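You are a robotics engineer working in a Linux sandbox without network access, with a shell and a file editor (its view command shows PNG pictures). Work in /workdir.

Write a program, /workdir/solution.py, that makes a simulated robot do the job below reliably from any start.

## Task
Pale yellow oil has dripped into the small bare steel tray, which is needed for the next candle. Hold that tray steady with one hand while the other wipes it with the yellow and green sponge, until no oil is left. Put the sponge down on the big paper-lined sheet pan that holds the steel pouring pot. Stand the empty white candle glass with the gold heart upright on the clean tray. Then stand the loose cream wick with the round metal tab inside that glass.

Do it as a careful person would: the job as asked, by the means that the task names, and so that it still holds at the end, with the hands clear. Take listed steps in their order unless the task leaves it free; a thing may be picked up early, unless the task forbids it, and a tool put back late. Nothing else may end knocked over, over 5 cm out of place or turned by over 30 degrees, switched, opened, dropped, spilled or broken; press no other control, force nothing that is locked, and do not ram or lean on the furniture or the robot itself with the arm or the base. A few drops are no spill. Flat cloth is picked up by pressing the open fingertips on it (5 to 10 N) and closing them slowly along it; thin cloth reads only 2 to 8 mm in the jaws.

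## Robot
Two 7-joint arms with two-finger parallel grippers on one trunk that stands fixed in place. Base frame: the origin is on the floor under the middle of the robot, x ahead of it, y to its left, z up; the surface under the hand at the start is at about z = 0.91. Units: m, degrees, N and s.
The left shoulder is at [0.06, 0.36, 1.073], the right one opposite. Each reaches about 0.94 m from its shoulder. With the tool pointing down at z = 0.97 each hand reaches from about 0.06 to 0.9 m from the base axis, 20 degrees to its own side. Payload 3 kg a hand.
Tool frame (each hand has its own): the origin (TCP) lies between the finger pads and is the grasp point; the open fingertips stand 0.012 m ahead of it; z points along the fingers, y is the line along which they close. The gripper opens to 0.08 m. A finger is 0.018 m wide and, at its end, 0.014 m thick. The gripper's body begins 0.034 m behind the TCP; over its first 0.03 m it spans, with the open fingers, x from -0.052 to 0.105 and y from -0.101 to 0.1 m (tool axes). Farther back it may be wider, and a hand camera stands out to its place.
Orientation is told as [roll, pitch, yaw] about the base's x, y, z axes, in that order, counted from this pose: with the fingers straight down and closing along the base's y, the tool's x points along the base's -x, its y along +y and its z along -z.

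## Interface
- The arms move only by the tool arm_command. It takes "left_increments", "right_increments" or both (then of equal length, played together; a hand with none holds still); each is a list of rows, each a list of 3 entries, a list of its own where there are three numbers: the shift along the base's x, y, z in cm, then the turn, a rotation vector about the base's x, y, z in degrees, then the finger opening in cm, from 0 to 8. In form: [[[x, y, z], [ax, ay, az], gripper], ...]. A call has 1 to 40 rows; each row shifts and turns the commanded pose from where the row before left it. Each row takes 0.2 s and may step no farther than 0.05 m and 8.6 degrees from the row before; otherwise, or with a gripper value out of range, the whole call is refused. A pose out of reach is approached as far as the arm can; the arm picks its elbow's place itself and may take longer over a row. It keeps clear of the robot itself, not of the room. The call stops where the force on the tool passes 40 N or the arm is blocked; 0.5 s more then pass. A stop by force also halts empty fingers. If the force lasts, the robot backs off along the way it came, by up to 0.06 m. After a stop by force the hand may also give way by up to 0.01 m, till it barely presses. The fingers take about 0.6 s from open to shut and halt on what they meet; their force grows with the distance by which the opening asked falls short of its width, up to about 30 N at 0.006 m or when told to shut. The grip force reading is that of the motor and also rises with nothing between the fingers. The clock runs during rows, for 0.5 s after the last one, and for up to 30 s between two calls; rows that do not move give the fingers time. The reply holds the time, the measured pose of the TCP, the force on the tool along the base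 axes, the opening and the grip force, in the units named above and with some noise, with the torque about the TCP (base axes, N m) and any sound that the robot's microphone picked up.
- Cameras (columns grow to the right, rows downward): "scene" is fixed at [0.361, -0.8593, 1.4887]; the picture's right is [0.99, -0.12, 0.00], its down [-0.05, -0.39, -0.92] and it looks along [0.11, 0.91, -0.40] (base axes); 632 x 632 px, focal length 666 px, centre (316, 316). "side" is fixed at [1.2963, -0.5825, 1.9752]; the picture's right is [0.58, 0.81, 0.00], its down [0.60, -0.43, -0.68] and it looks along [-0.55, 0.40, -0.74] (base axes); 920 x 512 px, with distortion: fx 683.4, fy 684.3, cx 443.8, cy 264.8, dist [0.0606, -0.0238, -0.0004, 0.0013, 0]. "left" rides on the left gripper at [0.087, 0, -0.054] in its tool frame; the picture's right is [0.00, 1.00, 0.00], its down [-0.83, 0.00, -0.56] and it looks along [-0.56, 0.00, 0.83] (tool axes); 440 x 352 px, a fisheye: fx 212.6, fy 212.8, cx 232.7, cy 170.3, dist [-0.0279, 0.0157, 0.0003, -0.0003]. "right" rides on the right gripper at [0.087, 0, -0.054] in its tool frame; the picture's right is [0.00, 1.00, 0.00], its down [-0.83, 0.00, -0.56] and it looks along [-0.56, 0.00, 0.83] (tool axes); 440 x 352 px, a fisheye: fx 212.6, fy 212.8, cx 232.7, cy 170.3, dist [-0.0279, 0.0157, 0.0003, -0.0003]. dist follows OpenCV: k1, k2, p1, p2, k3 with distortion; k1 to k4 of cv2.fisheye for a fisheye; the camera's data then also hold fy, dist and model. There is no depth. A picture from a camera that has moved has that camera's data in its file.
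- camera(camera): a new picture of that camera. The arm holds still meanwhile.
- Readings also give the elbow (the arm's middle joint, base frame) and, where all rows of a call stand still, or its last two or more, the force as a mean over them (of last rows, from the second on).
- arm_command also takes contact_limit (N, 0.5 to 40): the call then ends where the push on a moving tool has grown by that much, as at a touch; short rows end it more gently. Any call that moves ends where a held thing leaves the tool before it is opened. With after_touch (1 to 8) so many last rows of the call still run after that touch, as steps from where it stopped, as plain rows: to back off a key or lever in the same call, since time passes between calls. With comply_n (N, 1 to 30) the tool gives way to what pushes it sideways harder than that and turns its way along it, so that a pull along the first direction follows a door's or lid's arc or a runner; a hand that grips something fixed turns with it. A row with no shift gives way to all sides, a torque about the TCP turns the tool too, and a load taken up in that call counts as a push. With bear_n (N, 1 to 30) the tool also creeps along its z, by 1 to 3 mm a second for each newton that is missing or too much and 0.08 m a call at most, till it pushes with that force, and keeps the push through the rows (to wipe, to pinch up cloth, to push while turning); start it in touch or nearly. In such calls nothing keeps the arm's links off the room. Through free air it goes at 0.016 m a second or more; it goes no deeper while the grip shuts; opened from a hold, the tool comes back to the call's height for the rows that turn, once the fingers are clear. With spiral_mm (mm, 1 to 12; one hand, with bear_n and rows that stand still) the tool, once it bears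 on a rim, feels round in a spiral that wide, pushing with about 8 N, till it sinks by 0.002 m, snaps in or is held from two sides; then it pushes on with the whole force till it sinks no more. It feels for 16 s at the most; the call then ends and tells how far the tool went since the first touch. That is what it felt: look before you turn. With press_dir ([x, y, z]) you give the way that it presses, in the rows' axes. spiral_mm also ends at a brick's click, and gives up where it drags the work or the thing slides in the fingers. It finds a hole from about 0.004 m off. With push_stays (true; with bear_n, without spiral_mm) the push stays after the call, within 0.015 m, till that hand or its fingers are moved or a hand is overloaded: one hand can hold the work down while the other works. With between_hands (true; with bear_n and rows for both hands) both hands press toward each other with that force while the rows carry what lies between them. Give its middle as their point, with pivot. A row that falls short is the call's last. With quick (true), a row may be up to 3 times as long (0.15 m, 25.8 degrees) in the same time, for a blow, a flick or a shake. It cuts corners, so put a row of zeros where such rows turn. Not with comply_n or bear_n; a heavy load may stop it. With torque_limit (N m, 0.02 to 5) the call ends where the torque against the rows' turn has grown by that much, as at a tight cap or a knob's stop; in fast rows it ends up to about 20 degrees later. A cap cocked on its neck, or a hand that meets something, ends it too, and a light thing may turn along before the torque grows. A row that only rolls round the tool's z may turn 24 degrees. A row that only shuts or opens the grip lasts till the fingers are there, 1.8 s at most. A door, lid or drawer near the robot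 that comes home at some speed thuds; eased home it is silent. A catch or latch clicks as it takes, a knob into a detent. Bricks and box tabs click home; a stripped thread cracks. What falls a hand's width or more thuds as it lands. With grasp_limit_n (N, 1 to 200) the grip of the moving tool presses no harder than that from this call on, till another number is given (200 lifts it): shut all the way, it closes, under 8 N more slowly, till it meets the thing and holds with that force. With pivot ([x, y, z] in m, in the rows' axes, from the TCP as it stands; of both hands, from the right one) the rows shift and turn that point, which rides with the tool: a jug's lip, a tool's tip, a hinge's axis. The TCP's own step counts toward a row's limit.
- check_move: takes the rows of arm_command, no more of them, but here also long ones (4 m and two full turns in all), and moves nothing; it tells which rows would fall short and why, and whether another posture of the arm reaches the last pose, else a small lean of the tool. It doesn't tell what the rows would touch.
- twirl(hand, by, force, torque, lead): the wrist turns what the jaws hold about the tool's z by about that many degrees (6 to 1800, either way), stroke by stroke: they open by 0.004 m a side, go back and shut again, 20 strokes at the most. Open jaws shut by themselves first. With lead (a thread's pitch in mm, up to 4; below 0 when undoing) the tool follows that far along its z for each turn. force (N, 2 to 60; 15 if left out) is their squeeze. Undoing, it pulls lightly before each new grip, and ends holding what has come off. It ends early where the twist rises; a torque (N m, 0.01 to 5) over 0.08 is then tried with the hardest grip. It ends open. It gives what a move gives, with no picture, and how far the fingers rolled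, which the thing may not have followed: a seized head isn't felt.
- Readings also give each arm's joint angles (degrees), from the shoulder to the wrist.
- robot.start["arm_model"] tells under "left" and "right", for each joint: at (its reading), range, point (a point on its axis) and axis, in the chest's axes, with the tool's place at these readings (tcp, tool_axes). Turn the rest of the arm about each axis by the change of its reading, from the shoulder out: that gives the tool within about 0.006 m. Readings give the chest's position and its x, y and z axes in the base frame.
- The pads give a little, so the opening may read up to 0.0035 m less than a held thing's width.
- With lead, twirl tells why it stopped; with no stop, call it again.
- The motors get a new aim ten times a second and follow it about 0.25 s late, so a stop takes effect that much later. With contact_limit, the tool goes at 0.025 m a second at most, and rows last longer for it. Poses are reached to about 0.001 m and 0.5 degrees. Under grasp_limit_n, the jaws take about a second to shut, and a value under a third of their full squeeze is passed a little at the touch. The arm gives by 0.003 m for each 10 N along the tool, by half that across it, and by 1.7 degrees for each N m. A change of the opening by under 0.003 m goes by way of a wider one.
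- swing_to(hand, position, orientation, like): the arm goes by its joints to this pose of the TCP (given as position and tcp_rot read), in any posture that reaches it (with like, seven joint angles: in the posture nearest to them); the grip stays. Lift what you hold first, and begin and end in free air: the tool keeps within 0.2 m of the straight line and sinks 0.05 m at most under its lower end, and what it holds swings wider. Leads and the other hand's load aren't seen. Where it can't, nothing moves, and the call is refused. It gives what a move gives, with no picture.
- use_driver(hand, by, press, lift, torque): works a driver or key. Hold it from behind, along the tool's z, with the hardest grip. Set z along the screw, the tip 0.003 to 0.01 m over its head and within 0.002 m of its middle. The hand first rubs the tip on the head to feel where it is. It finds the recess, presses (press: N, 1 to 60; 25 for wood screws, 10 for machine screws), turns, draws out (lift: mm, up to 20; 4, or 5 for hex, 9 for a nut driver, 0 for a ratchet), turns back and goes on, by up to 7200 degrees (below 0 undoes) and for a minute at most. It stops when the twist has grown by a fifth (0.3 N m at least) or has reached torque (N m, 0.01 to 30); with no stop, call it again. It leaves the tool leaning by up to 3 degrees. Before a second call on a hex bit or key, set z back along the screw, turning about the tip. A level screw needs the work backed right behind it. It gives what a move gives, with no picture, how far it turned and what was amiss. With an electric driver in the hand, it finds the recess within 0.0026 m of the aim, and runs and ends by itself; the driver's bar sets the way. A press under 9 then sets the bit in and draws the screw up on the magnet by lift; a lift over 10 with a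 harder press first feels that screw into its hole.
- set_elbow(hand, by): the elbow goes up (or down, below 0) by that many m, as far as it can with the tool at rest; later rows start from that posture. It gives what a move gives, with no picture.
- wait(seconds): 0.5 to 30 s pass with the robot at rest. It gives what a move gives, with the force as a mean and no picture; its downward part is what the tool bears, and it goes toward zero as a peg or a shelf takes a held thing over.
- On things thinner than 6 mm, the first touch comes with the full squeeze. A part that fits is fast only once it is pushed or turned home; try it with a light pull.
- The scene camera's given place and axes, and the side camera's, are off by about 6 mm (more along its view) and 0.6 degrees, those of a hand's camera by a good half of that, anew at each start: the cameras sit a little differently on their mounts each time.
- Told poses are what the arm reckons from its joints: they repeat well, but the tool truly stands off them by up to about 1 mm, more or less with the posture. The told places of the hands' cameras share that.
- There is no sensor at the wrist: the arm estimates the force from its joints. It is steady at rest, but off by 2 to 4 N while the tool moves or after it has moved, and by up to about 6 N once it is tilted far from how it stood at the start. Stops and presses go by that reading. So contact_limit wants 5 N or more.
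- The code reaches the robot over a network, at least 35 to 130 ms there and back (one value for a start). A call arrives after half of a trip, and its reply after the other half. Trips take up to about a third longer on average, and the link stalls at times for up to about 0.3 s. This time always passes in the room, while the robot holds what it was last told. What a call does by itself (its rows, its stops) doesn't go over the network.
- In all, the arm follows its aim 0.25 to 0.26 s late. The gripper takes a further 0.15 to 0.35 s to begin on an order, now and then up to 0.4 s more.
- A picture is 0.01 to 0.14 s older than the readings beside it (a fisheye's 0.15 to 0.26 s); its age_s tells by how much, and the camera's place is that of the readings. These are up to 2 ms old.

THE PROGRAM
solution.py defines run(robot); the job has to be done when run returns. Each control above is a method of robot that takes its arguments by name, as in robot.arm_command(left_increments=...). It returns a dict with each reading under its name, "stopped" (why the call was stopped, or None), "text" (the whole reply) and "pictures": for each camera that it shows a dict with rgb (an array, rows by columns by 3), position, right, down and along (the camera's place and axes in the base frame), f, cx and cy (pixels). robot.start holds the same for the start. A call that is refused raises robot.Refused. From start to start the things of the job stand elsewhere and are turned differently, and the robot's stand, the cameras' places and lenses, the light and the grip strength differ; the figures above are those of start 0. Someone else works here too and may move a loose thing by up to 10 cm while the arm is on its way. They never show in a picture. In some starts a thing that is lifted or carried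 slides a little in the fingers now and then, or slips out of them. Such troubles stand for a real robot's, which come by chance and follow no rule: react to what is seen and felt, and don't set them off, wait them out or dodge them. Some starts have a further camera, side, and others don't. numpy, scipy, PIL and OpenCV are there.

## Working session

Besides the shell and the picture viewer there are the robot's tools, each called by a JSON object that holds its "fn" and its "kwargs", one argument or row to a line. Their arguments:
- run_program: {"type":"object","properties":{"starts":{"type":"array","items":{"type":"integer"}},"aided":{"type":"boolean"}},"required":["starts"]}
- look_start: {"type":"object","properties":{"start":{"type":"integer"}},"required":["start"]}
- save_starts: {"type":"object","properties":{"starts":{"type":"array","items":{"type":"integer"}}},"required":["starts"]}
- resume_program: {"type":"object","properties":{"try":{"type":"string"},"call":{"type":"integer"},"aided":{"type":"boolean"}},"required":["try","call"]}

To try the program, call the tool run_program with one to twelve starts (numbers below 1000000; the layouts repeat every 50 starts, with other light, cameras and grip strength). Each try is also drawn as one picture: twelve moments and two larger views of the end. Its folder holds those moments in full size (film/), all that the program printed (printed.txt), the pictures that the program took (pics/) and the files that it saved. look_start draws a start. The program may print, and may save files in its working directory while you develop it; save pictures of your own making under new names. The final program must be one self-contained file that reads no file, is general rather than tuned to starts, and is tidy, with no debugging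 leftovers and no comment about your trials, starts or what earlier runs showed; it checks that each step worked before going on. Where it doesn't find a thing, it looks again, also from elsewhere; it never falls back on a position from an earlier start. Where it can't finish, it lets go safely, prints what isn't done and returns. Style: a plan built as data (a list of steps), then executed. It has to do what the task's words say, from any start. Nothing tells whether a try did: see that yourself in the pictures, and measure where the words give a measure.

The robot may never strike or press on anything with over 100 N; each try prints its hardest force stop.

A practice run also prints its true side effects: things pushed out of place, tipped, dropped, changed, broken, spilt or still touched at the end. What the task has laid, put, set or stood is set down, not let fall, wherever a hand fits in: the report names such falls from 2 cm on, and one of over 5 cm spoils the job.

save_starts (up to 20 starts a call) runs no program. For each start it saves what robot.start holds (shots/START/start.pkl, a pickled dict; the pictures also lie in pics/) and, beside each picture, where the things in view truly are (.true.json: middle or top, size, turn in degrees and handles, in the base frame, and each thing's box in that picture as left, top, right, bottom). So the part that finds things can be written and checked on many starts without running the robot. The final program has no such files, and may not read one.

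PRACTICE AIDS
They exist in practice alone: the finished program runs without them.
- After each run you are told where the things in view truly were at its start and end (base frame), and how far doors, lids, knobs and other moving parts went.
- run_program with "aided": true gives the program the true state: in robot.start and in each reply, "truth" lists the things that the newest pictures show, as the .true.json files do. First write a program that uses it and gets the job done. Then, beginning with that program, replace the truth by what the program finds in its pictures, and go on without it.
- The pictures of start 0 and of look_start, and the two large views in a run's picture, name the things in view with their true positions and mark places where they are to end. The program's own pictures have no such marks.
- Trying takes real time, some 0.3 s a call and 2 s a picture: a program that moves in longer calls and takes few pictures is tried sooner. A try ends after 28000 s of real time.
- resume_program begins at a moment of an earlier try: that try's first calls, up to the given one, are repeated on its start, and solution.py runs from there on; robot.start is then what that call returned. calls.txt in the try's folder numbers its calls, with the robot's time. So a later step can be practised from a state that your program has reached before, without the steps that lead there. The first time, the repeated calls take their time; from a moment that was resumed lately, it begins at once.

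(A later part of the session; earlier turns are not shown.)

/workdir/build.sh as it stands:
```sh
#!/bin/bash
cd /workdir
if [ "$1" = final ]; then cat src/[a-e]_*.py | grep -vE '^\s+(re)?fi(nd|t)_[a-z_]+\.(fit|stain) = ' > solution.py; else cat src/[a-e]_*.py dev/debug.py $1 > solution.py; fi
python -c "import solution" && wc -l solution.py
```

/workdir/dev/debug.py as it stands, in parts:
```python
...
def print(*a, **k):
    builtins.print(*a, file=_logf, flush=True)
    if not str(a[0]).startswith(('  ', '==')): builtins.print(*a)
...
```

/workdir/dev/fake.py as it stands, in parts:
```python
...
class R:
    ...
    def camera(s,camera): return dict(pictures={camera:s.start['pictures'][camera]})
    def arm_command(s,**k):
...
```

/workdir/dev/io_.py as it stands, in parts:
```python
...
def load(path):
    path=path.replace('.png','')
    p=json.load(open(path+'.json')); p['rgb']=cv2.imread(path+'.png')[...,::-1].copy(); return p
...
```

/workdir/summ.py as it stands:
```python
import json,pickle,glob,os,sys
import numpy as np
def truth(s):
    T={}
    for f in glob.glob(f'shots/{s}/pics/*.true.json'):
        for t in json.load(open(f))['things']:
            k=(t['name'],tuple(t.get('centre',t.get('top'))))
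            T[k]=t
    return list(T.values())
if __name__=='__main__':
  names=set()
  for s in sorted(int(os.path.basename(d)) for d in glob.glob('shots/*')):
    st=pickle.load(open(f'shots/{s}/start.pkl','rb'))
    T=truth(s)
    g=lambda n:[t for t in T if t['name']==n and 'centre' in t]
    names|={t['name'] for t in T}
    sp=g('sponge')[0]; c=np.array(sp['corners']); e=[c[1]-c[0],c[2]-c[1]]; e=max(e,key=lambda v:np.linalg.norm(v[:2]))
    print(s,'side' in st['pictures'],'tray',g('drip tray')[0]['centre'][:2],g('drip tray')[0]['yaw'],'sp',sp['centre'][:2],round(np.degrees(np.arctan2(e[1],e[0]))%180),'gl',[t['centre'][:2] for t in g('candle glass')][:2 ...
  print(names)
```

{"fn": "run_program", "kwargs": {
  "starts": [19,20,24,27]
}}

```text
start 19: the program ran to its end; ended at 154 s after 99 calls; force stops 0; side effects: none; picture: runs/031_start19/film.png
truly, at the start (base frame, m): sponge middle [0.437, -0.108, 0.926]; drip tray middle [0.483, 0.122, 0.915], turned 174.0 degrees; front sheet pan top [0.785, -0.074, 0.912], turned -91.0 degrees; candle glass middle [0.766, -0.009, 0.956], turned -91.0 degrees; drip tray top [0.483, 0.119, 0.912], turned 174.0 degrees; tabbed wick middle [0.799, -0.077, 0.918], turned -91.0 degrees; curled label strip middle [0.682, 0.031, 0.927], turned -91.0 degrees; candle glass middle [0.768, 0.093, 0.956], turned -91.0 degrees; kitchen scale tare button middle [0.644, 0.465, 0.929], slid to -0.0 (shut 0.0, open 0.002); label drawer middle [0.537, 0.28, 0.829], slid to 0.0 (shut 0.0, open 0.3)
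truly, at the end (base frame, m): sponge middle [0.708, -0.142, 0.929]; drip tray middle [0.483, 0.122, 0.915], turned 174.0 degrees; front sheet pan top [0.785, -0.074, 0.912], turned -91.0 degrees; candle glass middle [0.485, 0.122, 0.957], turned -80.0 degrees; drip tray top [0.483, 0.119, 0.912], turned 174.0 degrees; tabbed wick middle [0.49, 0.128, 1.005], turned 62.0 degrees; kitchen scale tare button middle [0.644, 0.465, 0.929], slid to -0.0 (shut 0.0, open 0.002); fig candle middle [0.68, -0.61, 0.954], turned -90.0 degrees; tool drawer middle [0.537, -0.48, 0.829], slid to 0.0 (shut 0.0, open 0.3); thermometer key middle [0.65, 0.662, 0.924], slid to -0.0 (shut 0.0, open 0.002)
truly, parts that move: kitchen scale tare button slides from 0 (shut) to 2 (open) mm: -0 at the start, -0 to -0 on the way, -0 at the end; label drawer slides from 0 (shut) to 300 (open) mm: 0 at the start, 0 to 0 on the way, 0 at the end; tool drawer slides from 0 (shut) to 300 (open) mm: 0 at the start, 0 to 0 on the way, 0 at the end; thermometer key slides from 0 (shut) to 2 (open) mm: -0 at the start, -0 to -0 on the way, -0 at the end
Done.
END t 154.4

start 20: the program ran to its end; ended at 198 s after 136 calls; force stops 0; side effects: none; picture: runs/031_start20/film.png
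truly, at the start (base frame, m): sponge middle [0.435, -0.075, 0.926]; drip tray middle [0.412, 0.148, 0.915], turned -31.0 degrees; front sheet pan top [0.735, -0.074, 0.912], turned -91.0 degrees; candle glass middle [0.716, -0.009, 0.956], turned -91.0 degrees; drip tray top [0.414, 0.151, 0.912], turned -31.0 degrees; tabbed wick middle [0.749, -0.077, 0.918], turned -91.0 degrees; stirring stick middle [0.74, -0.244, 0.914], turned -3.0 degrees; stirring stick middle [0.738, -0.193, 0.914], turned -2.0 degrees; beaker middle [0.838, -0.243, 0.947], turned 95.0 degrees; beaker middle [0.834, -0.186, 0.947], turned 95.0 degrees; candle glass middle [0.718, 0.093, 0.956], turned -91.0 degrees; sheet pan middle [0.735, -0.074, 0.923], turned -91.0 degrees; curled label strip middle [0.632, 0.031, 0.927], turned -91.0 degrees; parchment liner middle [0.743, -0.074, 0.914], its own corners [[0.59, 0.137, 0.913], [0.585, -0.281, 0.913], [0.889, -0.263, 0.932], [0.893, 0.111, 0.93]], 100% lying open; kitchen scale tare button middle [0.594, 0.465, 0.929], slid to -0.0 (shut 0.0, open 0.002); pouring pot middle [0.819, 0.03, 0.972], turned 89.0 degrees
truly, at the end (base frame, m): sponge middle [0.647, -0.151, 0.929]; drip tray middle [0.412, 0.148, 0.915], turned -31.0 degrees; front sheet pan top [0.735, -0.074, 0.912], turned -91.0 degrees; candle glass middle [0.41, 0.142, 0.957], turned -65.0 degrees; drip tray top [0.414, 0.15, 0.912], turned -31.0 degrees; tabbed wick middle [0.41, 0.14, 1.005], turned 60.0 degrees; kitchen scale tare button middle [0.594, 0.465, 0.929], slid to -0.0 (shut 0.0, open 0.002); fig candle middle [0.63, -0.61, 0.954], turned -90.0 degrees; tool drawer middle [0.487, -0.48, 0.829], slid to 0.0 (shut 0.0, open 0.3); probe thermometer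 middle [0.6, 0.76, 0.917], turned -90.0 degrees; kitchen scale middle [0.68, 0.52, 0.919], turned -90.0 degrees; pine candle middle [0.65, -0.73, 0.954], turned -90.0 degrees
truly, parts that move: kitchen scale tare button slides from 0 (shut) to 2 (open) mm: -0 at the start, -0 to -0 on the way, -0 at the end; label drawer slides from 0 (shut) to 300 (open) mm: 0 at the start, 0 to 0 on the way, 0 at the end; thermometer key slides from 0 (shut) to 2 (open) mm: -0 at the start, -0 to -0 on the way, -0 at the end; tool drawer slides from 0 (shut) to 300 (open) mm: 0 at the start, 0 to 0 on the way, 0 at the end
stand the wick in the glass: the wick isn't seen standing in the glass
Done.
END t 198.4

start 24: the program ran to its end; ended at 203 s after 135 calls; force stops 0; side effects: none; picture: runs/031_start24/film.png
truly, at the start (base frame, m): sponge middle [0.447, -0.192, 0.926]; drip tray middle [0.517, 0.149, 0.915], turned -173.0 degrees; front sheet pan top [0.835, -0.074, 0.912], turned -91.0 degrees; candle glass middle [0.816, -0.009, 0.956], turned -91.0 degrees; drip tray top [0.517, 0.146, 0.912], turned -173.0 degrees; tabbed wick middle [0.849, -0.077, 0.918], turned -91.0 degrees; curled label strip middle [0.732, 0.031, 0.927], turned -91.0 degrees; candle glass middle [0.818, 0.093, 0.956], turned -91.0 degrees; kitchen scale tare button middle [0.694, 0.465, 0.929], slid to -0.0 (shut 0.0, open 0.002); label drawer middle [0.587, 0.28, 0.829], slid to 0.0 (shut 0.0, open 0.3)
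truly, at the end (base frame, m): sponge middle [0.75, -0.138, 0.929]; drip tray middle [0.517, 0.149, 0.915], turned -173.0 degrees; front sheet pan top [0.835, -0.074, 0.912], turned -91.0 degrees; candle glass middle [0.516, 0.149, 0.957], turned -72.0 degrees; drip tray top [0.517, 0.146, 0.912], turned -173.0 degrees; tabbed wick middle [0.52, 0.151, 1.005], turned 62.0 degrees; kitchen scale tare button middle [0.694, 0.465, 0.929], slid to -0.0 (shut 0.0, open 0.002); tool drawer middle [0.587, -0.48, 0.829], slid to 0.0 (shut 0.0, open 0.3)
truly, parts that move: kitchen scale tare button slides from 0 (shut) to 2 (open) mm: -0 at the start, -0 to -0 on the way, -0 at the end; label drawer slides from 0 (shut) to 300 (open) mm: 0 at the start, 0 to 0 on the way, 0 at the end; tool drawer slides from 0 (shut) to 300 (open) mm: 0 at the start, 0 to 0 on the way, 0 at the end; thermometer key slides from 0 (shut) to 2 (open) mm: -0 at the start, -0 to -0 on the way, -0 at the end
stand the wick in the glass: the wick isn't seen standing in the glass
Done.
END t 202.8

start 27: the program ran to its end; ended at 151 s after 99 calls; force stops 0; side effects: none; picture: runs/031_start27/film.png
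truly, at the start (base frame, m): sponge middle [0.394, -0.207, 0.926]; drip tray middle [0.433, 0.14, 0.915], turned 14.0 degrees; front sheet pan top [0.735, -0.074, 0.912], turned -91.0 degrees; candle glass middle [0.716, -0.009, 0.956], turned -91.0 degrees; drip tray top [0.432, 0.143, 0.912], turned 14.0 degrees; tabbed wick middle [0.749, -0.077, 0.918], turned -91.0 degrees; stirring stick middle [0.74, -0.244, 0.914], turned -3.0 degrees; stirring stick middle [0.738, -0.193, 0.914], turned -2.0 degrees; beaker middle [0.834, -0.186, 0.947], turned 95.0 degrees; beaker middle [0.838, -0.243, 0.947], turned 95.0 degrees; sheet pan middle [0.735, -0.074, 0.923], turned -91.0 degrees; parchment liner middle [0.743, -0.074, 0.914], its own corners [[0.59, 0.137, 0.913], [0.585, -0.281, 0.913], [0.889, -0.263, 0.932], [0.893, 0.111, 0.93]], 100% lying open; curled label strip middle [0.632, 0.031, 0.927], turned -91.0 degrees; candle glass middle [0.718, 0.093, 0.956], turned -91.0 degrees; pouring pot middle [0.819, 0.03, 0.972], turned 89.0 degrees
truly, at the end (base frame, m): sponge middle [0.652, -0.149, 0.929]; drip tray middle [0.433, 0.139, 0.915], turned 14.0 degrees; front sheet pan top [0.735, -0.074, 0.912], turned -91.0 degrees; candle glass middle [0.433, 0.147, 0.957], turned -65.0 degrees; drip tray top [0.432, 0.142, 0.912], turned 14.0 degrees; tabbed wick middle [0.439, 0.152, 1.005], turned 74.0 degrees; kitchen scale tare button middle [0.594, 0.465, 0.929], slid to -0.0 (shut 0.0, open 0.002); fig candle middle [0.63, -0.61, 0.954], turned -90.0 degrees; thermometer key middle [0.6, 0.662, 0.924], slid to -0.0 (shut 0.0, open 0.002); tool drawer middle [0.487, -0.48, 0.829], slid to 0.0 (shut 0.0, open 0.3); probe thermometer middle [0.6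, 0.76, 0.917], turned -90.0 degrees; kitchen scale middle [0.68, 0.52, 0.919], turned -90.0 degrees; pine candle middle [0.65, -0.73, 0.954], turned -90.0 degrees
truly, parts that move: kitchen scale tare button slides from 0 (shut) to 2 (open) mm: -0 at the start, -0 to -0 on the way, -0 at the end; label drawer slides from 0 (shut) to 300 (open) mm: 0 at the start, 0 to 0 on the way, 0 at the end; tool drawer slides from 0 (shut) to 300 (open) mm: 0 at the start, 0 to 0 on the way, 0 at the end; thermometer key slides from 0 (shut) to 2 (open) mm: -0 at the start, -0 to -0 on the way, -0 at the end
Done.
END t 151.3
```

```bash
cd /workdir && cat dev/brief.py; for s in 19 20 24 27; do echo "#### $s"; awk '/== take_wick t/{f=1} f' runs/031_start$s/log.txt | grep -E '^(==|  >|[a-z])' | cut -c1-220; done
```

```text
import sys,re
# usage: brief.py RUN [from-step] : compact log
import os
p=f'/workdir/runs/{sys.argv[1]}/'
t=open(p+('log.txt' if os.path.exists(p+'log.txt') else 'printed.txt')).read()
if len(sys.argv)>2: t=t[t.index('== '+sys.argv[2]):]
if len(sys.argv)>3 and '== '+sys.argv[3] in t: t=t[:t.index('== '+sys.argv[3])]
for l in t.split('\n'):
    l=re.sub(r" q \[[^\]]*\]",'',l); l=l.replace("['contact_limit']",'CL').replace(', ',',').replace('.0,',',').replace('.0]',']'); l=re.sub(r' +',' ',l)
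    print(l[:250])
#### 19
== take_wick t=91.5 
  > find_lying_wick [15] tab[0.7229, -0.0723, 0.9215] z[1.0, -0.02, -0.05] x[-0.02, -1.0, -0.0] mid[0.7982, -0.0776, 0.9176] fit [0.81, 0.59, 0.59, 0.47, 0.43, 0.4] 
== hand_wick_over t=100.4 
  > refit_wick [16, 17] z[0.137, 0.782, 0.608] fit [0.51, -0.91, 1.59, 0.9, -0.12, -1.05, 1.23]  T[]
== hang_wick_over_glass t=113.6 
  > refit_wick [18] z[0.013, -0.012, 1.0] fit [0.48, -0.44, -1.66, 1.51, 0.76, 0.19, -2.23]  T[]
  > find_glass [18] [0.4885, 0.122] fit [0.86, -0.32] 
  > refit_wick [19] z[-0.005, 0.008, 1.0] fit [0.33, 0.37, 1.43, 1.32, -1.16, -0.03, 0.42]  T[]
== stand_wick_in_glass t=122.9 
  > refit_wick [20] z[-0.001, 0.0, 1.0] fit [0.51, 0.31, -1.01, -2.39, -0.07, 0.22, 0.51]  T[]
  > find_glass [20] [0.4896, 0.124] fit [0.87, -0.26] 
== check_wick_in_glass t=143.6 
  > find_glass [21, 22] [0.4857, 0.1197] fit [0.82, -0.17] 
  > find_wick_in_glass [21, 22] tab[0.4885, 0.1244, 0.928] z[0.0, 0.0, 1.0] x[0.44, 0.9, 0.0] mid[0.4903, 0.128, 1.0035] fit [0.52, 0.28] 
== put_back t=148.3 
== clear_hands t=148.3 
#### 20
== take_wick t=88.0 
  > find_lying_wick [16] tab[0.672, -0.0778, 0.9215] z[1.0, -0.02, -0.05] x[-0.02, -1.0, -0.0] mid[0.7473, -0.0832, 0.9176] fit [0.83, 0.83, 0.59, 0.59, 0.53, 0.48] 
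== hand_wick_over t=97.8 
  > refit_wick [17, 18] z[0.128, 0.774, 0.621] fit [0.47, -4.01, -2.46, 0.3, 0.54, -1.28, 0.48]  T[]
== hang_wick_over_glass t=110.2 
  > refit_wick [19] z[-0.025, -0.009, 1.0] fit [0.42, -3.97, 0.41, -3.15, -1.04, -1.37, 0.16]  T[]
  > find_glass [19] [0.4115, 0.1354] fit [0.84, -0.44] 
  > refit_wick [20] z[-0.064, 0.016, 0.998] fit [0.36, -0.89, 1.06, 3.69, -2.64, 0.04, 0.48]  T[]
== stand_wick_in_glass t=119.4 
  > refit_wick [21] z[0.003, 0.004, 1.0] fit [0.53, -3.95, 4.84, -1.92, 0.39, -0.06, 0.08]  T[]
  > find_glass [21] [0.4113, 0.1349] fit [0.84, -0.48] 
== check_wick_in_glass t=139.5 
  > find_glass [22, 23] [0.4116, 0.1356] fit [0.82, -0.45] 
  > find_wick_in_glass [22, 23] tab[0.4012, 0.1322, 0.931] z[-0.1, 0.31, 0.95] x[0.26, 0.93, -0.27] mid[0.3949, 0.1589, 1.0014] fit [0.21, 0.46] 
stand the wick in the glass: the wick isn't seen standing in the glass
== take_wick_out_of_glass t=143.9 
  > find_glass [24, 25] [0.4116, 0.1359] fit [0.82, -0.18] 
  > find_wick_in_glass [24, 25] tab[0.4015, 0.1321, 0.931] z[-0.1, 0.31, 0.95] x[0.24, 0.93, -0.28] mid[0.3951, 0.1591, 1.0013] fit [0.21, 0.45] 
== take_wick t=159.7 
== hand_wick_over t=159.7 
== hang_wick_over_glass t=159.7 
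  > refit_wick [26] z[0.03, 0.032, 0.999] fit [0.43, -2.52, 1.71, -3.13, 0.35, 2.4, 0.27]  T[]
  > find_glass [26] [0.4105, 0.1364] fit [0.83, -0.7] 
  > refit_wick [27] z[-0.007, 0.057, 0.998] fit [0.42, 3.37, -2.46, 5.52, -2.56, -0.03, 0.61]  T[]
== stand_wick_in_glass t=168.2 
  > refit_wick [28] z[-0.016, -0.033, 0.999] fit [0.53, -3.07, 1.07, -2.34, 0.38, -2.0, -1.9]  T[]
  > find_glass [28] [0.4123, 0.1355] fit [0.84, -0.6] 
== check_wick_in_glass t=188.5 
  > find_glass [29, 30] [0.4114, 0.1352] fit [0.82, -0.18] 
  > find_wick_in_glass [29, 30] tab[0.4077, 0.1315, 0.928] z[0.0, 0.0, 1.0] x[0.47, 0.88, 0.0] mid[0.4096, 0.135, 1.0035] fit [0.47, 0.25] 
== put_back t=193.0 
== clear_hands t=193.0 
#### 24
== take_wick t=91.0 
  > find_lying_wick [15] tab[0.7748, -0.0751, 0.9215] z[1.0, 0.0, -0.05] x[0.0, -1.0, -0.0] mid[0.8502, -0.0788, 0.9176] fit [0.85, 0.85, 0.63, 0.63, 0.54, 0.54] 
== hand_wick_over t=100.8 
  > refit_wick [16, 17] z[0.149, 0.783, 0.604] fit [0.46, 2.28, -2.51, 0.27, -0.82, -0.62, 1.38]  T[]
== hang_wick_over_glass t=114.1 
  > refit_wick [18] z[-0.02, -0.019, 1.0] fit [0.49, 0.74, -2.47, -1.11, -0.64, -1.73, 2.2]  T[]
  > find_glass [18] [0.5237, 0.1467] fit [0.86, -0.29] 
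  > refit_wick [19] z[-0.016, -0.022, 1.0] fit [0.4, -0.08, 5.07, 2.12, 0.3, -0.05, 1.26]  T[]
== stand_wick_in_glass t=123.4 
  > refit_wick [20] z[-0.002, -0.006, 1.0] fit [0.51, 0.87, -3.69, -1.31, -0.03, -0.08, 0.05]  T[]
  > find_glass [20] [0.5239, 0.1462] fit [0.86, -0.38] 
== check_wick_in_glass t=143.6 
  > find_glass [21, 22] [0.5229, 0.1474] fit [0.8, -0.33] 
  > find_wick_in_glass [21, 22] tab[0.5271, 0.1436, 0.931] z[0.25, 0.46, 0.85] x[-0.96, 0.21, 0.17] mid[0.542, 0.1788, 0.9962] fit [0.19, 0.39] 
stand the wick in the glass: the wick isn't seen standing in the glass
== take_wick_out_of_glass t=148.3 
  > find_glass [23, 24] [0.5228, 0.1467] fit [0.82, -0.33] 
  > find_wick_in_glass [23, 24] tab[0.5276, 0.1449, 0.931] z[0.04, 0.3, 0.95] x[0.06, 0.95, -0.3] mid[0.5311, 0.1715, 1.0017] fit [0.19, 0.45] 
== take_wick t=163.5 
== hand_wick_over t=163.5 
== hang_wick_over_glass t=163.5 
  > refit_wick [25] z[0.015, -0.03, 0.999] fit [0.51, 1.48, -0.74, 0.7, 1.39, -0.78, 2.64]  T[]
  > find_glass [25] [0.522, 0.1478] fit [0.82, -0.42] 
  > refit_wick [26] None fit [0.3, -0.27, 5.88, -4.37, -0.38, 0.06, -0.62]  T[]
== stand_wick_in_glass t=172.2 
  > refit_wick [27] z[0.0, -0.0, 1.0] fit [0.55, 1.94, -1.8, -0.3, -0.19, -0.04, 0.65]  T[]
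  > find_glass [27] [0.5237, 0.148] fit [0.87, -0.29] 
== check_wick_in_glass t=192.3 
  > find_glass [28, 29] [0.5231, 0.1478] fit [0.82, -0.31] 
  > find_wick_in_glass [28, 29] tab[0.5247, 0.1468, 0.928] z[0.0, 0.0, 1.0] x[0.4, 0.92, 0.0] mid[0.5263, 0.1505, 1.0035] fit [0.51, 0.25] 
== put_back t=197.0 
== clear_hands t=197.0 
#### 27
== take_wick t=87.1 
  > find_lying_wick [15] tab[0.6671, -0.0753, 0.9215] z[1.0, -0.02, -0.05] x[-0.02, -1.0, -0.0] mid[0.7424, -0.0808, 0.9176] fit [0.87, 0.87, 0.77, 0.71, 0.62, 0.5] 
== hand_wick_over t=97.5 
  > refit_wick [16, 17] z[0.141, 0.787, 0.6] fit [0.42, 5.92, -0.16, 5.82, -0.73, -0.99, 0.9]  T[]
== hang_wick_over_glass t=110.5 
  > refit_wick [18] z[-0.015, -0.009, 1.0] fit [0.48, 5.43, -2.08, 0.18, -0.75, -1.13, -3.17]  T[]
  > find_glass [18] [0.4372, 0.1516] fit [0.86, -0.34] 
  > refit_wick [19] z[-0.012, -0.008, 1.0] fit [0.39, 2.72, -0.56, 2.72, 0.13, 0.09, 1.51]  T[]
== stand_wick_in_glass t=119.9 
  > refit_wick [20] z[-0.002, -0.0, 1.0] fit [0.49, 5.7, -2.96, 0.28, 0.06, -0.02, -1.14]  T[]
  > find_glass [20] [0.4396, 0.15] fit [0.87, -0.35] 
== check_wick_in_glass t=140.9 
  > find_glass [21, 22] [0.4368, 0.1505] fit [0.79, -0.34] 
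  > find_wick_in_glass [21, 22] tab[0.441, 0.1529, 0.928] z[0.0, 0.0, 1.0] x[0.3, 0.95, 0.0] mid[0.4422, 0.1567, 1.0035] fit [0.52, 0.25] 
== put_back t=145.4 
== clear_hands t=145.4 
```

```bash
cd /workdir && for s in 19 20 24 27; do echo "#### $s"; python dev/brief.py 031_start$s hang_wick_over check_wick | cut -c1-170 | grep -v 'r n'; done; cat dev/lib.py dev/pics.py
```

```text
#### 19
== hang_wick_over_glass t=113.6 
 117.4 l n15 [0.4923,0.0583,1.16] [-36,0,10] e0.5 F [0.7,-0.8,1.5] w 0.0015 33.8 
 119.2 l n5 [0.4916,0.1384,1.1606] [-28,0,11] e0.6 F [2.5,-0.5,0.4] w 0.0015 33.5 
 > refit_wick [18] z[0.013,-0.012,1] fit [0.48,-0.44,-1.66,1.51,0.76,0.19,-2.23] T[]
 > find_glass [18] [0.4885,0.122] fit [0.86,-0.32] 
 > refit_wick [19] z[-0.005,0.008,1] fit [0.33,0.37,1.43,1.32,-1.16,-0.03,0.42] T[]
== stand_wick_in_glass t=122.9 
 124.7 l n5 [0.4925,0.1293,1.0805] [-29,0,11] e0.6 F [1,-0.6,1] w 0.0015 33.6 
 > refit_wick [20] z[-0.001,0,1] fit [0.51,0.31,-1.01,-2.39,-0.07,0.22,0.51] T[]
 > find_glass [20] [0.4896,0.124] fit [0.87,-0.26] 
 125.9 l n1 [0.4896,0.1219,1.075] [-29,0,15] e1.2 F [-0.2,0,0.3] w 0.0015 33.8 
 127.5 l n7 [0.4887,0.1221,1.0628] [-29,0,15] e15.6 F [1,-1,0.9] w 0.0015 34.1 CL stopped in row 5 (left hand): touch,as far along as the tool got 
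 128.3 l n1 [0.4889,0.1221,1.0637] [-29,0,15] e0.2 F [0,-1.8,0.8] w 0.0015 34.3 
 129.6 l n0 [0.4889,0.1221,1.0637] [-29,0,15] e0.0 F [0.6,-1.7,0.1] w 0.0053 0.0 
 130.8 l n0 [0.4889,0.1221,1.0637] [-29,0,15] e0.0 F [0.4,-1.6,0.4] w 0.0085 0.0 
 132.0 l n0 [0.4889,0.1221,1.0637] [-29,0,15] e0.0 F [0.5,-1.6,0.4] w 0.0125 0.2 
 133.2 l n0 [0.4889,0.1221,1.0637] [-29,0,15] e0.0 F [0.8,-1.8,0.4] w 0.0165 0.0 
 134.5 l n0 [0.4889,0.1221,1.0637] [-29,0,15] e0.0 F [0.8,-1.6,0.6] w 0.0205 0.0 
 135.8 l n0 [0.4889,0.1221,1.0637] [-29,0,15] e0.0 F [0.5,-1.5,0.5] w 0.0245 0.1 
 137.1 l n0 [0.4889,0.1221,1.0637] [-29,0,15] e0.0 F [0.4,-1.3,0.5] w 0.0275 0.0 
 138.4 l n0 [0.4889,0.1221,1.0637] [-29,0,15] e0.0 F [0.6,-1.4,0.6] w 0.0315 0.1 
 139.7 l n0 [0.4889,0.1221,1.0637] [-29,0,15] e0.0 F [0.9,-1.3,0.2] w 0.0355 0.1 
 141.0 l n0 [0.4889,0.1221,1.0637] [-29,0,15] e0.0 F [1,-1.1,0.1] w 0.0385 0.1 
 142.2 l n0 [0.4889,0.1221,1.0637] [-29,0,15] e0.0 F [1,-1,-0.1] w 0.0425 0.1 
 143.6 l n4 [0.4831,0.1113,1.1117] [-29,0,15] e0.6 F [1.5,-0.7,0] w 0.0425 0.0 

#### 20
== hang_wick_over_glass t=110.2 
 114.0 l n15 [0.418,0.0659,1.1608] [-40,-0,10] e1.2 F [0.1,1,-0.1] w 0.0018 34.7 
 115.7 l n5 [0.4183,0.1467,1.1587] [-32,0,10] e1.4 F [-0.7,0.3,2.4] w 0.0018 35.4 
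 > refit_wick [19] z[-0.025,-0.009,1] fit [0.42,-3.97,0.41,-3.15,-1.04,-1.37,0.16] T[]
 > find_glass [19] [0.4115,0.1354] fit [0.84,-0.44] 
 > refit_wick [20] z[-0.064,0.016,0.998] fit [0.36,-0.89,1.06,3.69,-2.64,0.04,0.48] T[]
== stand_wick_in_glass t=119.4 
 121.2 l n5 [0.4157,0.1429,1.0817] [-32,3,9] e1.0 F [-0.5,1.3,3.6] w 0.0018 34.9 
 > refit_wick [21] z[0.003,0.004,1] fit [0.53,-3.95,4.84,-1.92,0.39,-0.06,0.08] T[]
 > find_glass [21] [0.4113,0.1349] fit [0.84,-0.48] 
 122.3 l n1 [0.4107,0.1333,1.075] [-32,4,13] e0.5 F [-0.5,1.6,1.5] w 0.0018 35.0 
 123.9 l n7 [0.4105,0.1338,1.0633] [-32,4,13] e16.1 F [-1,0.6,0.9] w 0.0018 35.0 CL stopped in row 5 (left hand): touch,as far along as the tool got 
 124.6 l n1 [0.4104,0.1337,1.0641] [-32,3,13] e0.2 F [-0.8,-0.1,0.1] w 0.0018 34.7 
 125.9 l n0 [0.4105,0.1337,1.0641] [-32,3,13] e0.1 F [-0.8,0.1,0.3] w 0.0053 0.1 
 127.2 l n0 [0.4104,0.1337,1.0641] [-32,3,13] e0.1 F [-0.7,0.1,0.3] w 0.0084 0.1 
 128.3 l n0 [0.4104,0.1337,1.0641] [-32,3,13] e0.0 F [-0.6,0,0.5] w 0.0126 0.1 
 129.5 l n0 [0.4104,0.1337,1.0641] [-32,3,13] e0.0 F [-0.4,0,0.5] w 0.0164 0.1 
 130.8 l n0 [0.4104,0.1337,1.0641] [-32,3,13] e0.0 F [-0.3,0.2,0.6] w 0.0206 0.1 
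 132.1 l n0 [0.4104,0.1337,1.0641] [-32,3,13] e0.0 F [-0.3,0.2,0.4] w 0.0245 0.0 
 133.3 l n0 [0.4104,0.1337,1.0641] [-32,3,13] e0.0 F [-0.2,0.2,0.5] w 0.0276 0.1 
 134.6 l n0 [0.4104,0.1337,1.0641] [-32,3,13] e0.0 F [-0.2,0.3,0.5] w 0.0315 0.0 
 135.9 l n0 [0.4104,0.1337,1.0641] [-32,3,13] e0.0 F [-0.2,0.3,0.6] w 0.0353 0.2 
 137.2 l n0 [0.4104,0.1337,1.0641] [-32,3,13] e0.0 F [-0.3,0.3,0.6] w 0.0385 0.1 
 138.1 l n0 [0.4104,0.1337,1.0641] [-32,3,13] e0.0 F [-0.2,0.2,0.7] w 0.0423 0.0 
 139.5 l n4 [0.407,0.1228,1.1138] [-32,3,13] e1.1 F [0.1,2.3,0.1] w 0.0423 0.0 

#### 24
== hang_wick_over_glass t=114.1 
 118.1 l n16 [0.5181,0.0813,1.1601] [-32,0,10] e1.2 F [0.1,0,0.8] w 0.0015 20.7 
 119.8 l n5 [0.5183,0.1606,1.1599] [-25,0,10] e0.5 F [1,-1,1] w 0.0015 21.1 
 > refit_wick [18] z[-0.02,-0.019,1] fit [0.49,0.74,-2.47,-1.11,-0.64,-1.73,2.2] T[]
 > find_glass [18] [0.5237,0.1467] fit [0.86,-0.29] 
 > refit_wick [19] z[-0.016,-0.022,1] fit [0.4,-0.08,5.07,2.12,0.3,-0.05,1.26] T[]
== stand_wick_in_glass t=123.4 
 125.1 l n5 [0.5265,0.1536,1.0813] [-25,0,9] e0.6 F [-1.1,1.6,1] w 0.0015 21.1 
 > refit_wick [20] z[-0.002,-0.006,1] fit [0.51,0.87,-3.69,-1.31,-0.03,-0.08,0.05] T[]
 > find_glass [20] [0.5239,0.1462] fit [0.86,-0.38] 
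 126.3 l n1 [0.524,0.1449,1.0757] [-25,0,12] e0.8 F [0.1,-0.1,0.3] w 0.0015 21.2 
 127.8 l n8 [0.5235,0.1455,1.0653] [-25,0,12] e18.1 F [0.1,-0.9,1.4] w 0.0015 21.6 CL stopped in row 4 (left hand): touch,as far along as the tool got 
 128.5 l n1 [0.5235,0.1451,1.0664] [-25,0,12] e0.4 F [0.4,0.1,0.4] w 0.0015 20.6 
 129.8 l n0 [0.5235,0.1451,1.0663] [-25,0,12] e0.1 F [0.6,-0.4,0.6] w 0.0056 0.0 
 131.0 l n0 [0.5235,0.1451,1.0663] [-25,0,12] e0.0 F [0.4,-0.1,0.5] w 0.009 0.1 
 132.3 l n0 [0.5235,0.1451,1.0663] [-25,0,12] e0.0 F [0.6,0.1,0.1] w 0.013 0.0 
 133.6 l n0 [0.5235,0.1451,1.0663] [-25,0,12] e0.0 F [0.2,0,0] w 0.017 0.1 
 134.8 l n0 [0.5235,0.1451,1.0664] [-25,0,12] e0.1 F [0.4,0.3,0] w 0.0198 0.0 
 136.0 l n0 [0.5235,0.1451,1.0663] [-25,0,12] e0.1 F [0,0.6,0] w 0.0239 0.1 
 137.3 l n0 [0.5235,0.1451,1.0663] [-25,0,12] e0.0 F [-0.3,0.2,-0.1] w 0.0279 0.1 
 138.5 l n0 [0.5235,0.1451,1.0664] [-25,0,12] e0.1 F [-0.4,0.4,-0.4] w 0.031 0.0 
 139.7 l n0 [0.5235,0.1451,1.0663] [-25,0,12] e0.1 F [-1,0.1,-0.4] w 0.035 0.1 
 141.0 l n0 [0.5235,0.1451,1.0663] [-25,0,12] e0.0 F [-1,0,-0.4] w 0.0387 0.0 
 142.3 l n0 [0.5235,0.1451,1.0663] [-25,0,12] e0.0 F [-0.8,-0.2,0] w 0.0428 0.0 
 143.6 l n4 [0.5191,0.1348,1.1153] [-25,0,12] e0.7 F [0.6,0.3,0] w 0.0428 0.2 

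#### 27
== hang_wick_over_glass t=110.5 
 114.3 l n15 [0.4387,0.0736,1.1601] [-38,-0,11] e0.8 F [0.8,-1.5,1.3] w 0.0019 20.8 
 116.1 l n5 [0.4379,0.1533,1.1596] [-30,0,10] e0.5 F [0.6,-0.3,0.8] w 0.0019 20.9 
 > refit_wick [18] z[-0.015,-0.009,1] fit [0.48,5.43,-2.08,0.18,-0.75,-1.13,-3.17] T[]
 > find_glass [18] [0.4372,0.1516] fit [0.86,-0.34] 
 > refit_wick [19] z[-0.012,-0.008,1] fit [0.39,2.72,-0.56,2.72,0.13,0.09,1.51] T[]
== stand_wick_in_glass t=119.9 
 121.7 l n5 [0.4418,0.1587,1.0813] [-29,0,9] e0.7 F [0.3,1,2.2] w 0.0019 21.3 
 > refit_wick [20] z[-0.002,-0,1] fit [0.49,5.7,-2.96,0.28,0.06,-0.02,-1.14] T[]
 > find_glass [20] [0.4396,0.15] fit [0.87,-0.35] 
 122.9 l n1 [0.4381,0.1489,1.0753] [-29,0,13] e0.7 F [0.8,0.3,2.5] w 0.0019 20.9 
 124.7 l n7 [0.4391,0.1487,1.0581] [-29,0,13] e10.9 F [0.1,-0.1,2.4] w 0.0019 20.7 CL stopped in row 6 (left hand): touch,as far along as the tool got 
 125.5 l n1 [0.4389,0.1485,1.0595] [-29,0,13] e0.5 F [0.2,0.2,2.2] w 0.0019 21.1 
 126.8 l n0 [0.4389,0.1485,1.0595] [-29,0,13] e0.0 F [0.4,-0.2,2.1] w 0.0056 0.1 
 128.1 l n0 [0.4389,0.1485,1.0595] [-29,0,13] e0.0 F [0.4,-0.1,2.1] w 0.0089 0.1 
 129.4 l n0 [0.4389,0.1485,1.0595] [-29,0,13] e0.0 F [0.4,-0.1,2.3] w 0.0129 0.0 
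 130.7 l n0 [0.4389,0.1485,1.0595] [-29,0,13] e0.0 F [0.5,-0.3,2.3] w 0.017 0.0 
 132.0 l n0 [0.4389,0.1485,1.0595] [-29,0,13] e0.0 F [0.5,-0.2,2.2] w 0.02 0.1 
 133.2 l n0 [0.4389,0.1485,1.0595] [-29,0,13] e0.0 F [0.5,-0.4,2.1] w 0.0241 0.0 
 134.6 l n0 [0.4389,0.1485,1.0595] [-29,0,13] e0.0 F [0.5,-0.5,2.1] w 0.0278 0.0 
 135.9 l n0 [0.4389,0.1485,1.0595] [-29,0,13] e0.0 F [0.5,-0.5,2.2] w 0.0311 0.1 
 136.9 l n0 [0.4389,0.1485,1.0595] [-29,0,13] e0.0 F [0.4,-0.6,2.2] w 0.0348 0.1 
 138.2 l n0 [0.4389,0.1485,1.0595] [-29,0,13] e0.0 F [0.5,-0.5,2.1] w 0.0389 0.0 
 139.5 l n0 [0.4389,0.1485,1.0595] [-29,0,13] e0.0 F [0.6,-0.5,2] w 0.0429 0.1 
 140.9 l n4 [0.4337,0.1384,1.1091] [-29,0,13] e0.9 F [0.2,0,0] w 0.0429 0.0 

import sys,glob,time,json,os; sys.path[:0]=['/workdir','/workdir/dev']
from summ import truth; from io_ import load; from mont import mont
for f in sorted(glob.glob('/workdir/src/[a-d]_*.py')): exec(compile(open(f).read(),f,'exec'))
def thing(T,name): return [t for t in T if t['name']==name and 'centre' in t]
def spyaw(sp):
    k=np.array(sp['corners']); return bearing(max([k[1]-k[0],k[2]-k[1]],key=lambda v:length(v[:2])))
import pickle
def start_views(s):
    S=pickle.load(open(f'/workdir/shots/{s}/start.pkl','rb')); V={}
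    P={h:Pose(S[h+'_position'],*S[h+'_tcp_rot'][::-1]) for h in HANDS}
    for h in HANDS:
        f=finger_balls(0.08); f[:,:3]=P[h].position+f[:,:3]@P[h].axes.T
        V[h]=View(S['pictures'][h],white_of(S['pictures'][h]),np.vstack([f,arm_balls(OTHER[h],P[OTHER[h]],0.08)])); V[h].rgb=S['pictures'][h]['rgb']
    return V
def show(layer): return ((np.clip(layer,-1,1)+1)*127).astype(np.uint8)
def run_view(run,name,start=None):
    p=load(f'/workdir/runs/{run}/pics/{name}'); h=name.split('_')[1]
    w=white_of(load(f"/workdir/runs/{start or run}/pics/000_{h}"))
    v=View(p,w); v.rgb=p['rgb']; return v
def draw_wick(v,w,im=None,col=(255,0,0)):
    im=v.rgb[...,::-1].copy() if im is None else im
    if w is None: return im
    for q in v.project(np.vstack([w.position+wick_shape(np.linspace(0,WICK_LENGTH,12))@w.axes.T,w.position+TAB_RADIUS*heading(np.arange(0,360,45))@w.axes.T])): cv2.circle(im,tuple(np.rint(q).astype(int)),1,col,-1)
    return im
def looks(run):
    L=pickle.load(open(f'/workdir/runs/{run}/looks.pkl','rb'))
    for l in L:
        l['pic']['rgb']=cv2.imdecode(l['pic']['png'],1)
    return L
class FakeRobot:
    pass
def arms_of(l):
    a=Arms.__new__(Arms); a.readings=l['readings']; a.white=l['white']; a.load=l['load']; a.opening=l['opening']; return a
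def lview(l):
    v=arms_of(l).view(l['hand'],l['pic']); v.rgb=l['pic']['rgb']; return v
def ltruth(l,name):
    return thing(l['pic'].get('truth') or l['readings'].get('truth') or [],name)
from lib import *
# pics.py RUN:k ... : montage of looks with the expected held wick drawn
ims=[]
for a in sys.argv[1:]:
    run,k=a.split(':'); l=looks(run)[int(k)]; v=lview(l); im=cv2.resize(v.rgb[...,::-1],None,fx=1.4,fy=1.4)
    for h in HANDS:
        if l['load'][h]=='wick':
            w=carried(Frame(*l['job']['held_wick']),arms_of(l).pose(h))
            for q in v.project(w.position+wick_shape(np.linspace(0,WICK_LENGTH,8))@w.axes.T): cv2.circle(im,tuple(np.rint(q*1.4).astype(int)),2,(255,0,0),-1)
    cv2.putText(im,a,(5,20),0,0.6,(0,255,255),2); ims.append(im)
while len(ims)%3: ims.append(0*ims[0])
cv2.imwrite('/tmp/m.png',np.vstack([np.hstack(ims[i:i+3]) for i in range(0,len(ims),3)]))
```

```bash
cd /workdir/dev && python pics.py 031_start20:20 031_start20:21 031_start20:22 031_start24:19 031_start24:20 031_start24:21
```

```text
(no output)
```

View /tmp/m.png

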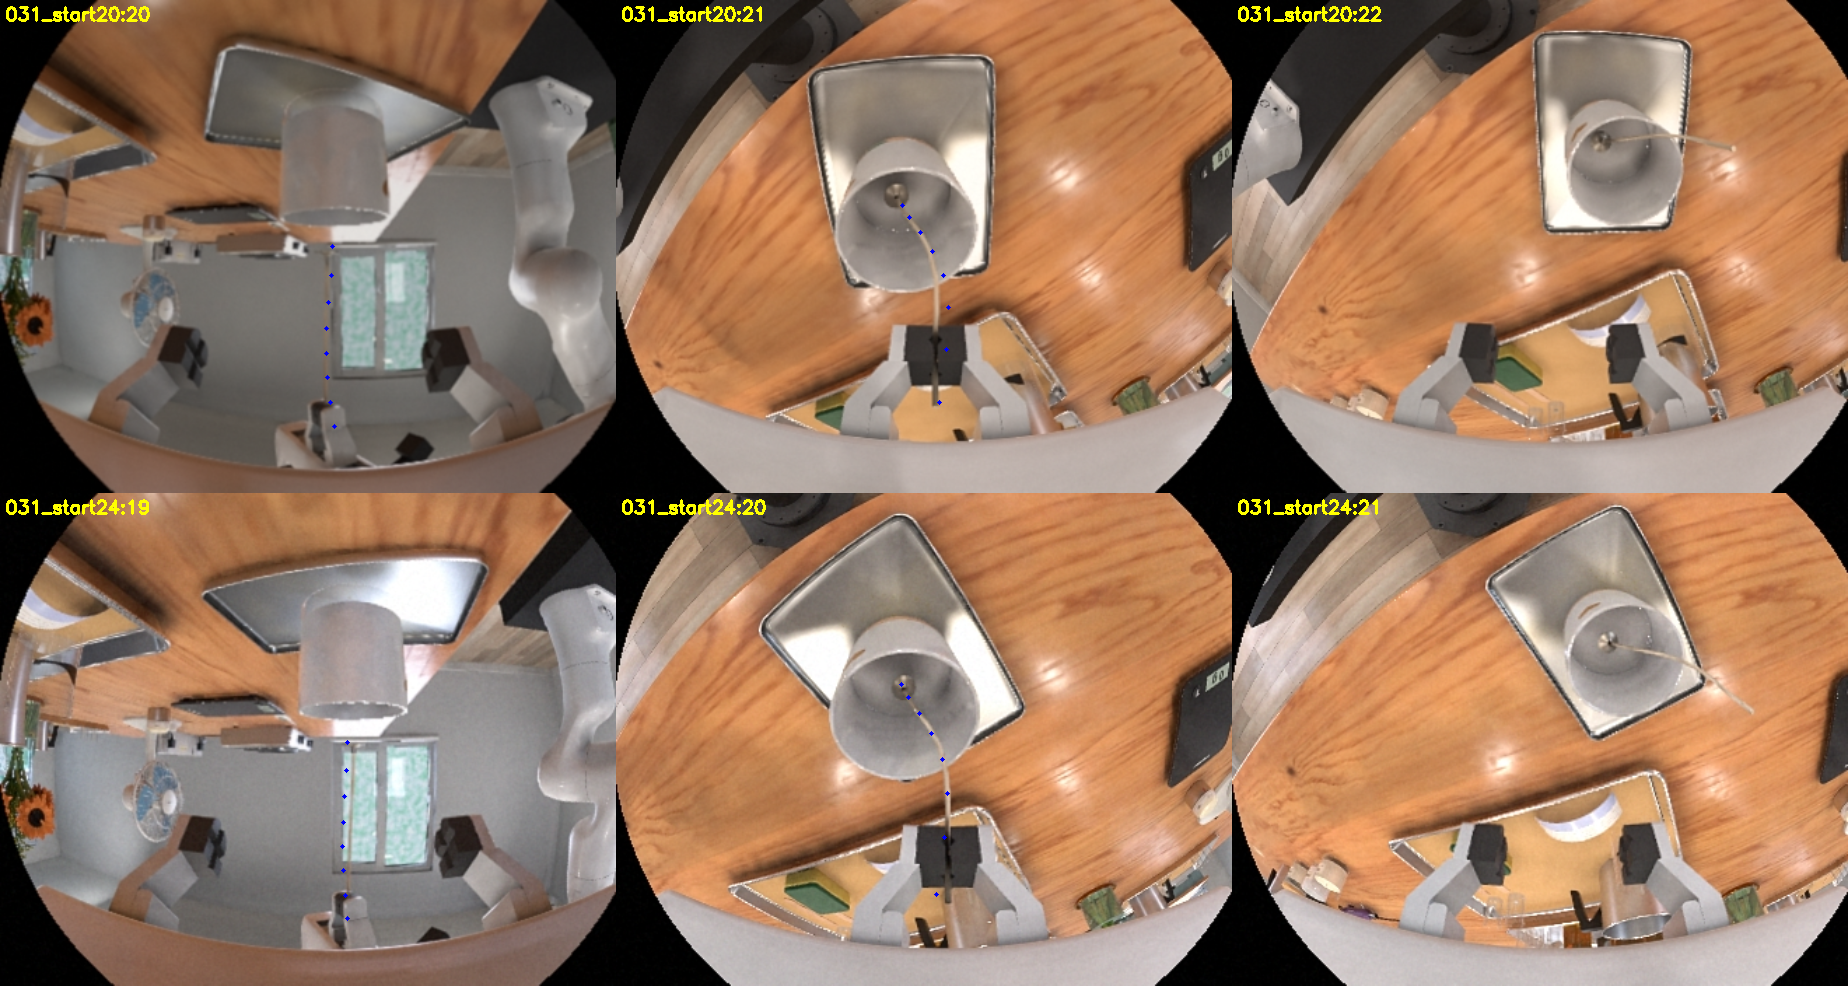

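```bash
cd /workdir && cat dev/mkresume.py; sed -n '76,100p' runs/031_start24/calls.txt | cut -c1-150; ls dev; python - <<'E'
import json,glob
f=sorted(glob.glob('/workdir/shots/0/pics/*true.json'))[0]
for t in json.load(open(f)):
    if 'wick' in t['name']: print(t)
E
```

```text
"""mkresume.py RUN LOOK BODYFILE : builds solution.py that starts from the state at that look; prints the call number."""
from lib import *
import subprocess
run,k,body=sys.argv[1],int(sys.argv[2]),sys.argv[3]
l=looks(run)[k]
def lit(x):
    if x is None: return 'None'
    if isinstance(x,tuple): return 'Frame(%s, %s)'%(lit(x[0]),lit(x[1]))
    return 'np.array(%r)'%np.asarray(x).tolist()
src='''
def resumed(robot):
    robot.start['pictures'] = {h: robot.camera(camera=h)['pictures'][h] for h in HANDS}
    job = Job(robot)
    job.arms.white = {%s}
    job.arms.load, job.arms.opening = %r, %r
%s
    return job
'''%(', '.join('%r: %s'%(h,lit(w)) for h,w in l['white'].items()),l['load'],l['opening'],'\n'.join('    job.%s = %s'%(n,lit(x)) for n,x in l['job'].items()))
open('/tmp/extra.py','w').write(src+open(body).read()+'\n_run0 = lambda robot: body(resumed(robot))\n')
subprocess.run(['/workdir/build.sh','/tmp/extra.py'])
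t=l['readings']['time_s']
print([c for c in open(f'/workdir/runs/{run}/calls.txt').read().split('\n') if f' {t:.1f} s' in c], l['step'])
76 121.8 s arm_command
77 121.8 s camera
78 123.4 s arm_command
79 125.1 s arm_command
80 125.2 s camera
81 126.3 s arm_command
82 127.8 s arm_command
83 128.5 s arm_command
84 129.8 s arm_command
85 131.0 s arm_command
86 132.3 s arm_command
87 133.6 s arm_command
88 134.8 s arm_command
89 136.0 s arm_command
90 137.3 s arm_command
91 138.5 s arm_command
92 139.7 s arm_command
93 141.0 s arm_command
94 142.3 s arm_command
95 143.6 s arm_command
96 146.8 s arm_command
97 146.9 s camera
98 148.3 s arm_command
99 148.4 s camera
100 152.5 s arm_command
base.py
brief.py
col.py
debug.py
e1.py
e2.py
e3.py
e4.py
e5.py
e6.py
e7.py
e8.py
fake.py
io_.py
kin.py
lib.py
mkresume.py
mont.py
pics.py
sub.py
t1.py
t10.py
t11.py
t12.py
t13.py
t14.py
t15.py
t2.py
t3.py
t30.py
t31.py
t32.py
t33.py
t4.py
t5.py
t6.py
t7.py
t8.py
t9.py
wplan.py
x_ho.py
x_ho2.py
x_lean.py
x_pad.py
x_tol.pyTraceback (most recent call last):
  File "<stdin>", line 4, in <module>
TypeError: string indices must be integers, not 'str'
```

```bash
cd /workdir && cat > solution.py <<'E'
import numpy as np
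def run(robot):
    def show(tag):
        r = robot.camera(camera='left')
        w = [t for t in r.get('truth') or [] if t['name'] == 'tabbed wick']
        print(tag, r['time_s'], r['left_grip_width'], [{k: v for k, v in t.items() if k in ('centre', 'tilt', 'yaw', 'corners', 'axes', 'up', 'top_z')} for t in w])
        return w
    print(show('held'))
    for o in np.arange(0.0055, 0.044, 0.0037):
        robot.arm_command(left_increments=[[[0, 0, 0], [0, 0, 0], 100 * o]])
        show('%.4f' % o)
E
```

```text
(no output)
```

{"fn": "resume_program", "kwargs": {
  "try": "031_start24",
  "call": 83,
  "aided": true
}}

```text
start 24: the program crashed; ended at 129 s after 1 calls; force stops 0; side effects: wick a1 is still touched; picture: runs/032_start24/film.png
truly, at the start (base frame, m): sponge middle [0.447, -0.192, 0.926]; drip tray middle [0.517, 0.149, 0.915], turned -173.0 degrees; front sheet pan top [0.835, -0.074, 0.912], turned -91.0 degrees; candle glass middle [0.816, -0.009, 0.956], turned -91.0 degrees; drip tray top [0.517, 0.146, 0.912], turned -173.0 degrees; tabbed wick middle [0.849, -0.077, 0.918], turned -91.0 degrees; curled label strip middle [0.732, 0.031, 0.927], turned -91.0 degrees; candle glass middle [0.818, 0.093, 0.956], turned -91.0 degrees; kitchen scale tare button middle [0.694, 0.465, 0.929], slid to -0.0 (shut 0.0, open 0.002); label drawer middle [0.587, 0.28, 0.829], slid to 0.0 (shut 0.0, open 0.3)
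truly, at the end (base frame, m): sponge middle [0.75, -0.138, 0.929]; drip tray middle [0.517, 0.149, 0.915], turned -173.0 degrees; front sheet pan top [0.835, -0.074, 0.912], turned -91.0 degrees; candle glass middle [0.516, 0.149, 0.957], turned -72.0 degrees; drip tray top [0.517, 0.146, 0.912], turned -173.0 degrees; tabbed wick middle [0.524, 0.146, 1.006], turned 82.0 degrees; curled label strip middle [0.732, 0.03, 0.927], turned -90.0 degrees; candle glass middle [0.818, 0.092, 0.956], turned -90.0 degrees; sheet pan middle [0.835, -0.074, 0.923], turned -91.0 degrees; parchment liner middle [0.844, -0.074, 0.914], its own corners [[0.69, 0.136, 0.913], [0.687, -0.282, 0.913], [0.989, -0.263, 0.933], [0.993, 0.112, 0.93]], 100% lying open; stirring stick middle [0.839, -0.193, 0.914], turned -2.0 degrees; kitchen scale tare button middle [0.694, 0.465, 0.929], slid to -0.0 (shut 0.0, open 0.002); stirring stick middle [0.841, -0.244, 0.914], turned -2.0 degrees; pouring pot middle [0.919, 0.03, 0.972], turned 90.0 degrees
truly, parts that move: kitchen scale tare button slides from 0 (shut) to 2 (open) mm: -0 at the start, -0 to -0 on the way, -0 at the end; label drawer slides from 0 (shut) to 300 (open) mm: 0 at the start, 0 to 0 on the way, 0 at the end; tool drawer slides from 0 (shut) to 300 (open) mm: 0 at the start, 0 to 0 on the way, 0 at the end; thermometer key slides from 0 (shut) to 2 (open) mm: -0 at the start, -0 to -0 on the way, -0 at the end
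Traceback (most recent call last):
  File "solution.py", line 8, in run
    print(show('held'))
          ~~~~^^^^^^^^
  File "solution.py", line 6, in show
    print(tag, r['time_s'], r['left_grip_width'], [{k: v for k, v in t.items() if k in ('centre', 'tilt', 'yaw', 'corners', 'axes', 'up', 'top_z')} for t in w])
               ~^^^^^^^^^^
KeyError: 'time_s'
```

```bash
cd /workdir && cat > solution.py <<'E'
import numpy as np
def run(robot):
    def show(tag):
        r = robot.camera(camera='left')
        w = [t for t in r.get('truth') or r['pictures']['left'].get('truth') or [] if t['name'] == 'tabbed wick']
        print(tag, [{k: v for k, v in t.items() if k in ('centre', 'tilt', 'yaw', 'corners', 'axes', 'up', 'top_z')} for t in w])
        return w
    print(show('held'))
    for o in np.arange(0.0055, 0.044, 0.0037):
        robot.arm_command(left_increments=[[[0, 0, 0], [0, 0, 0], 100 * o]])
        show('%.4f' % o)
E
```

```text
(no output)
```

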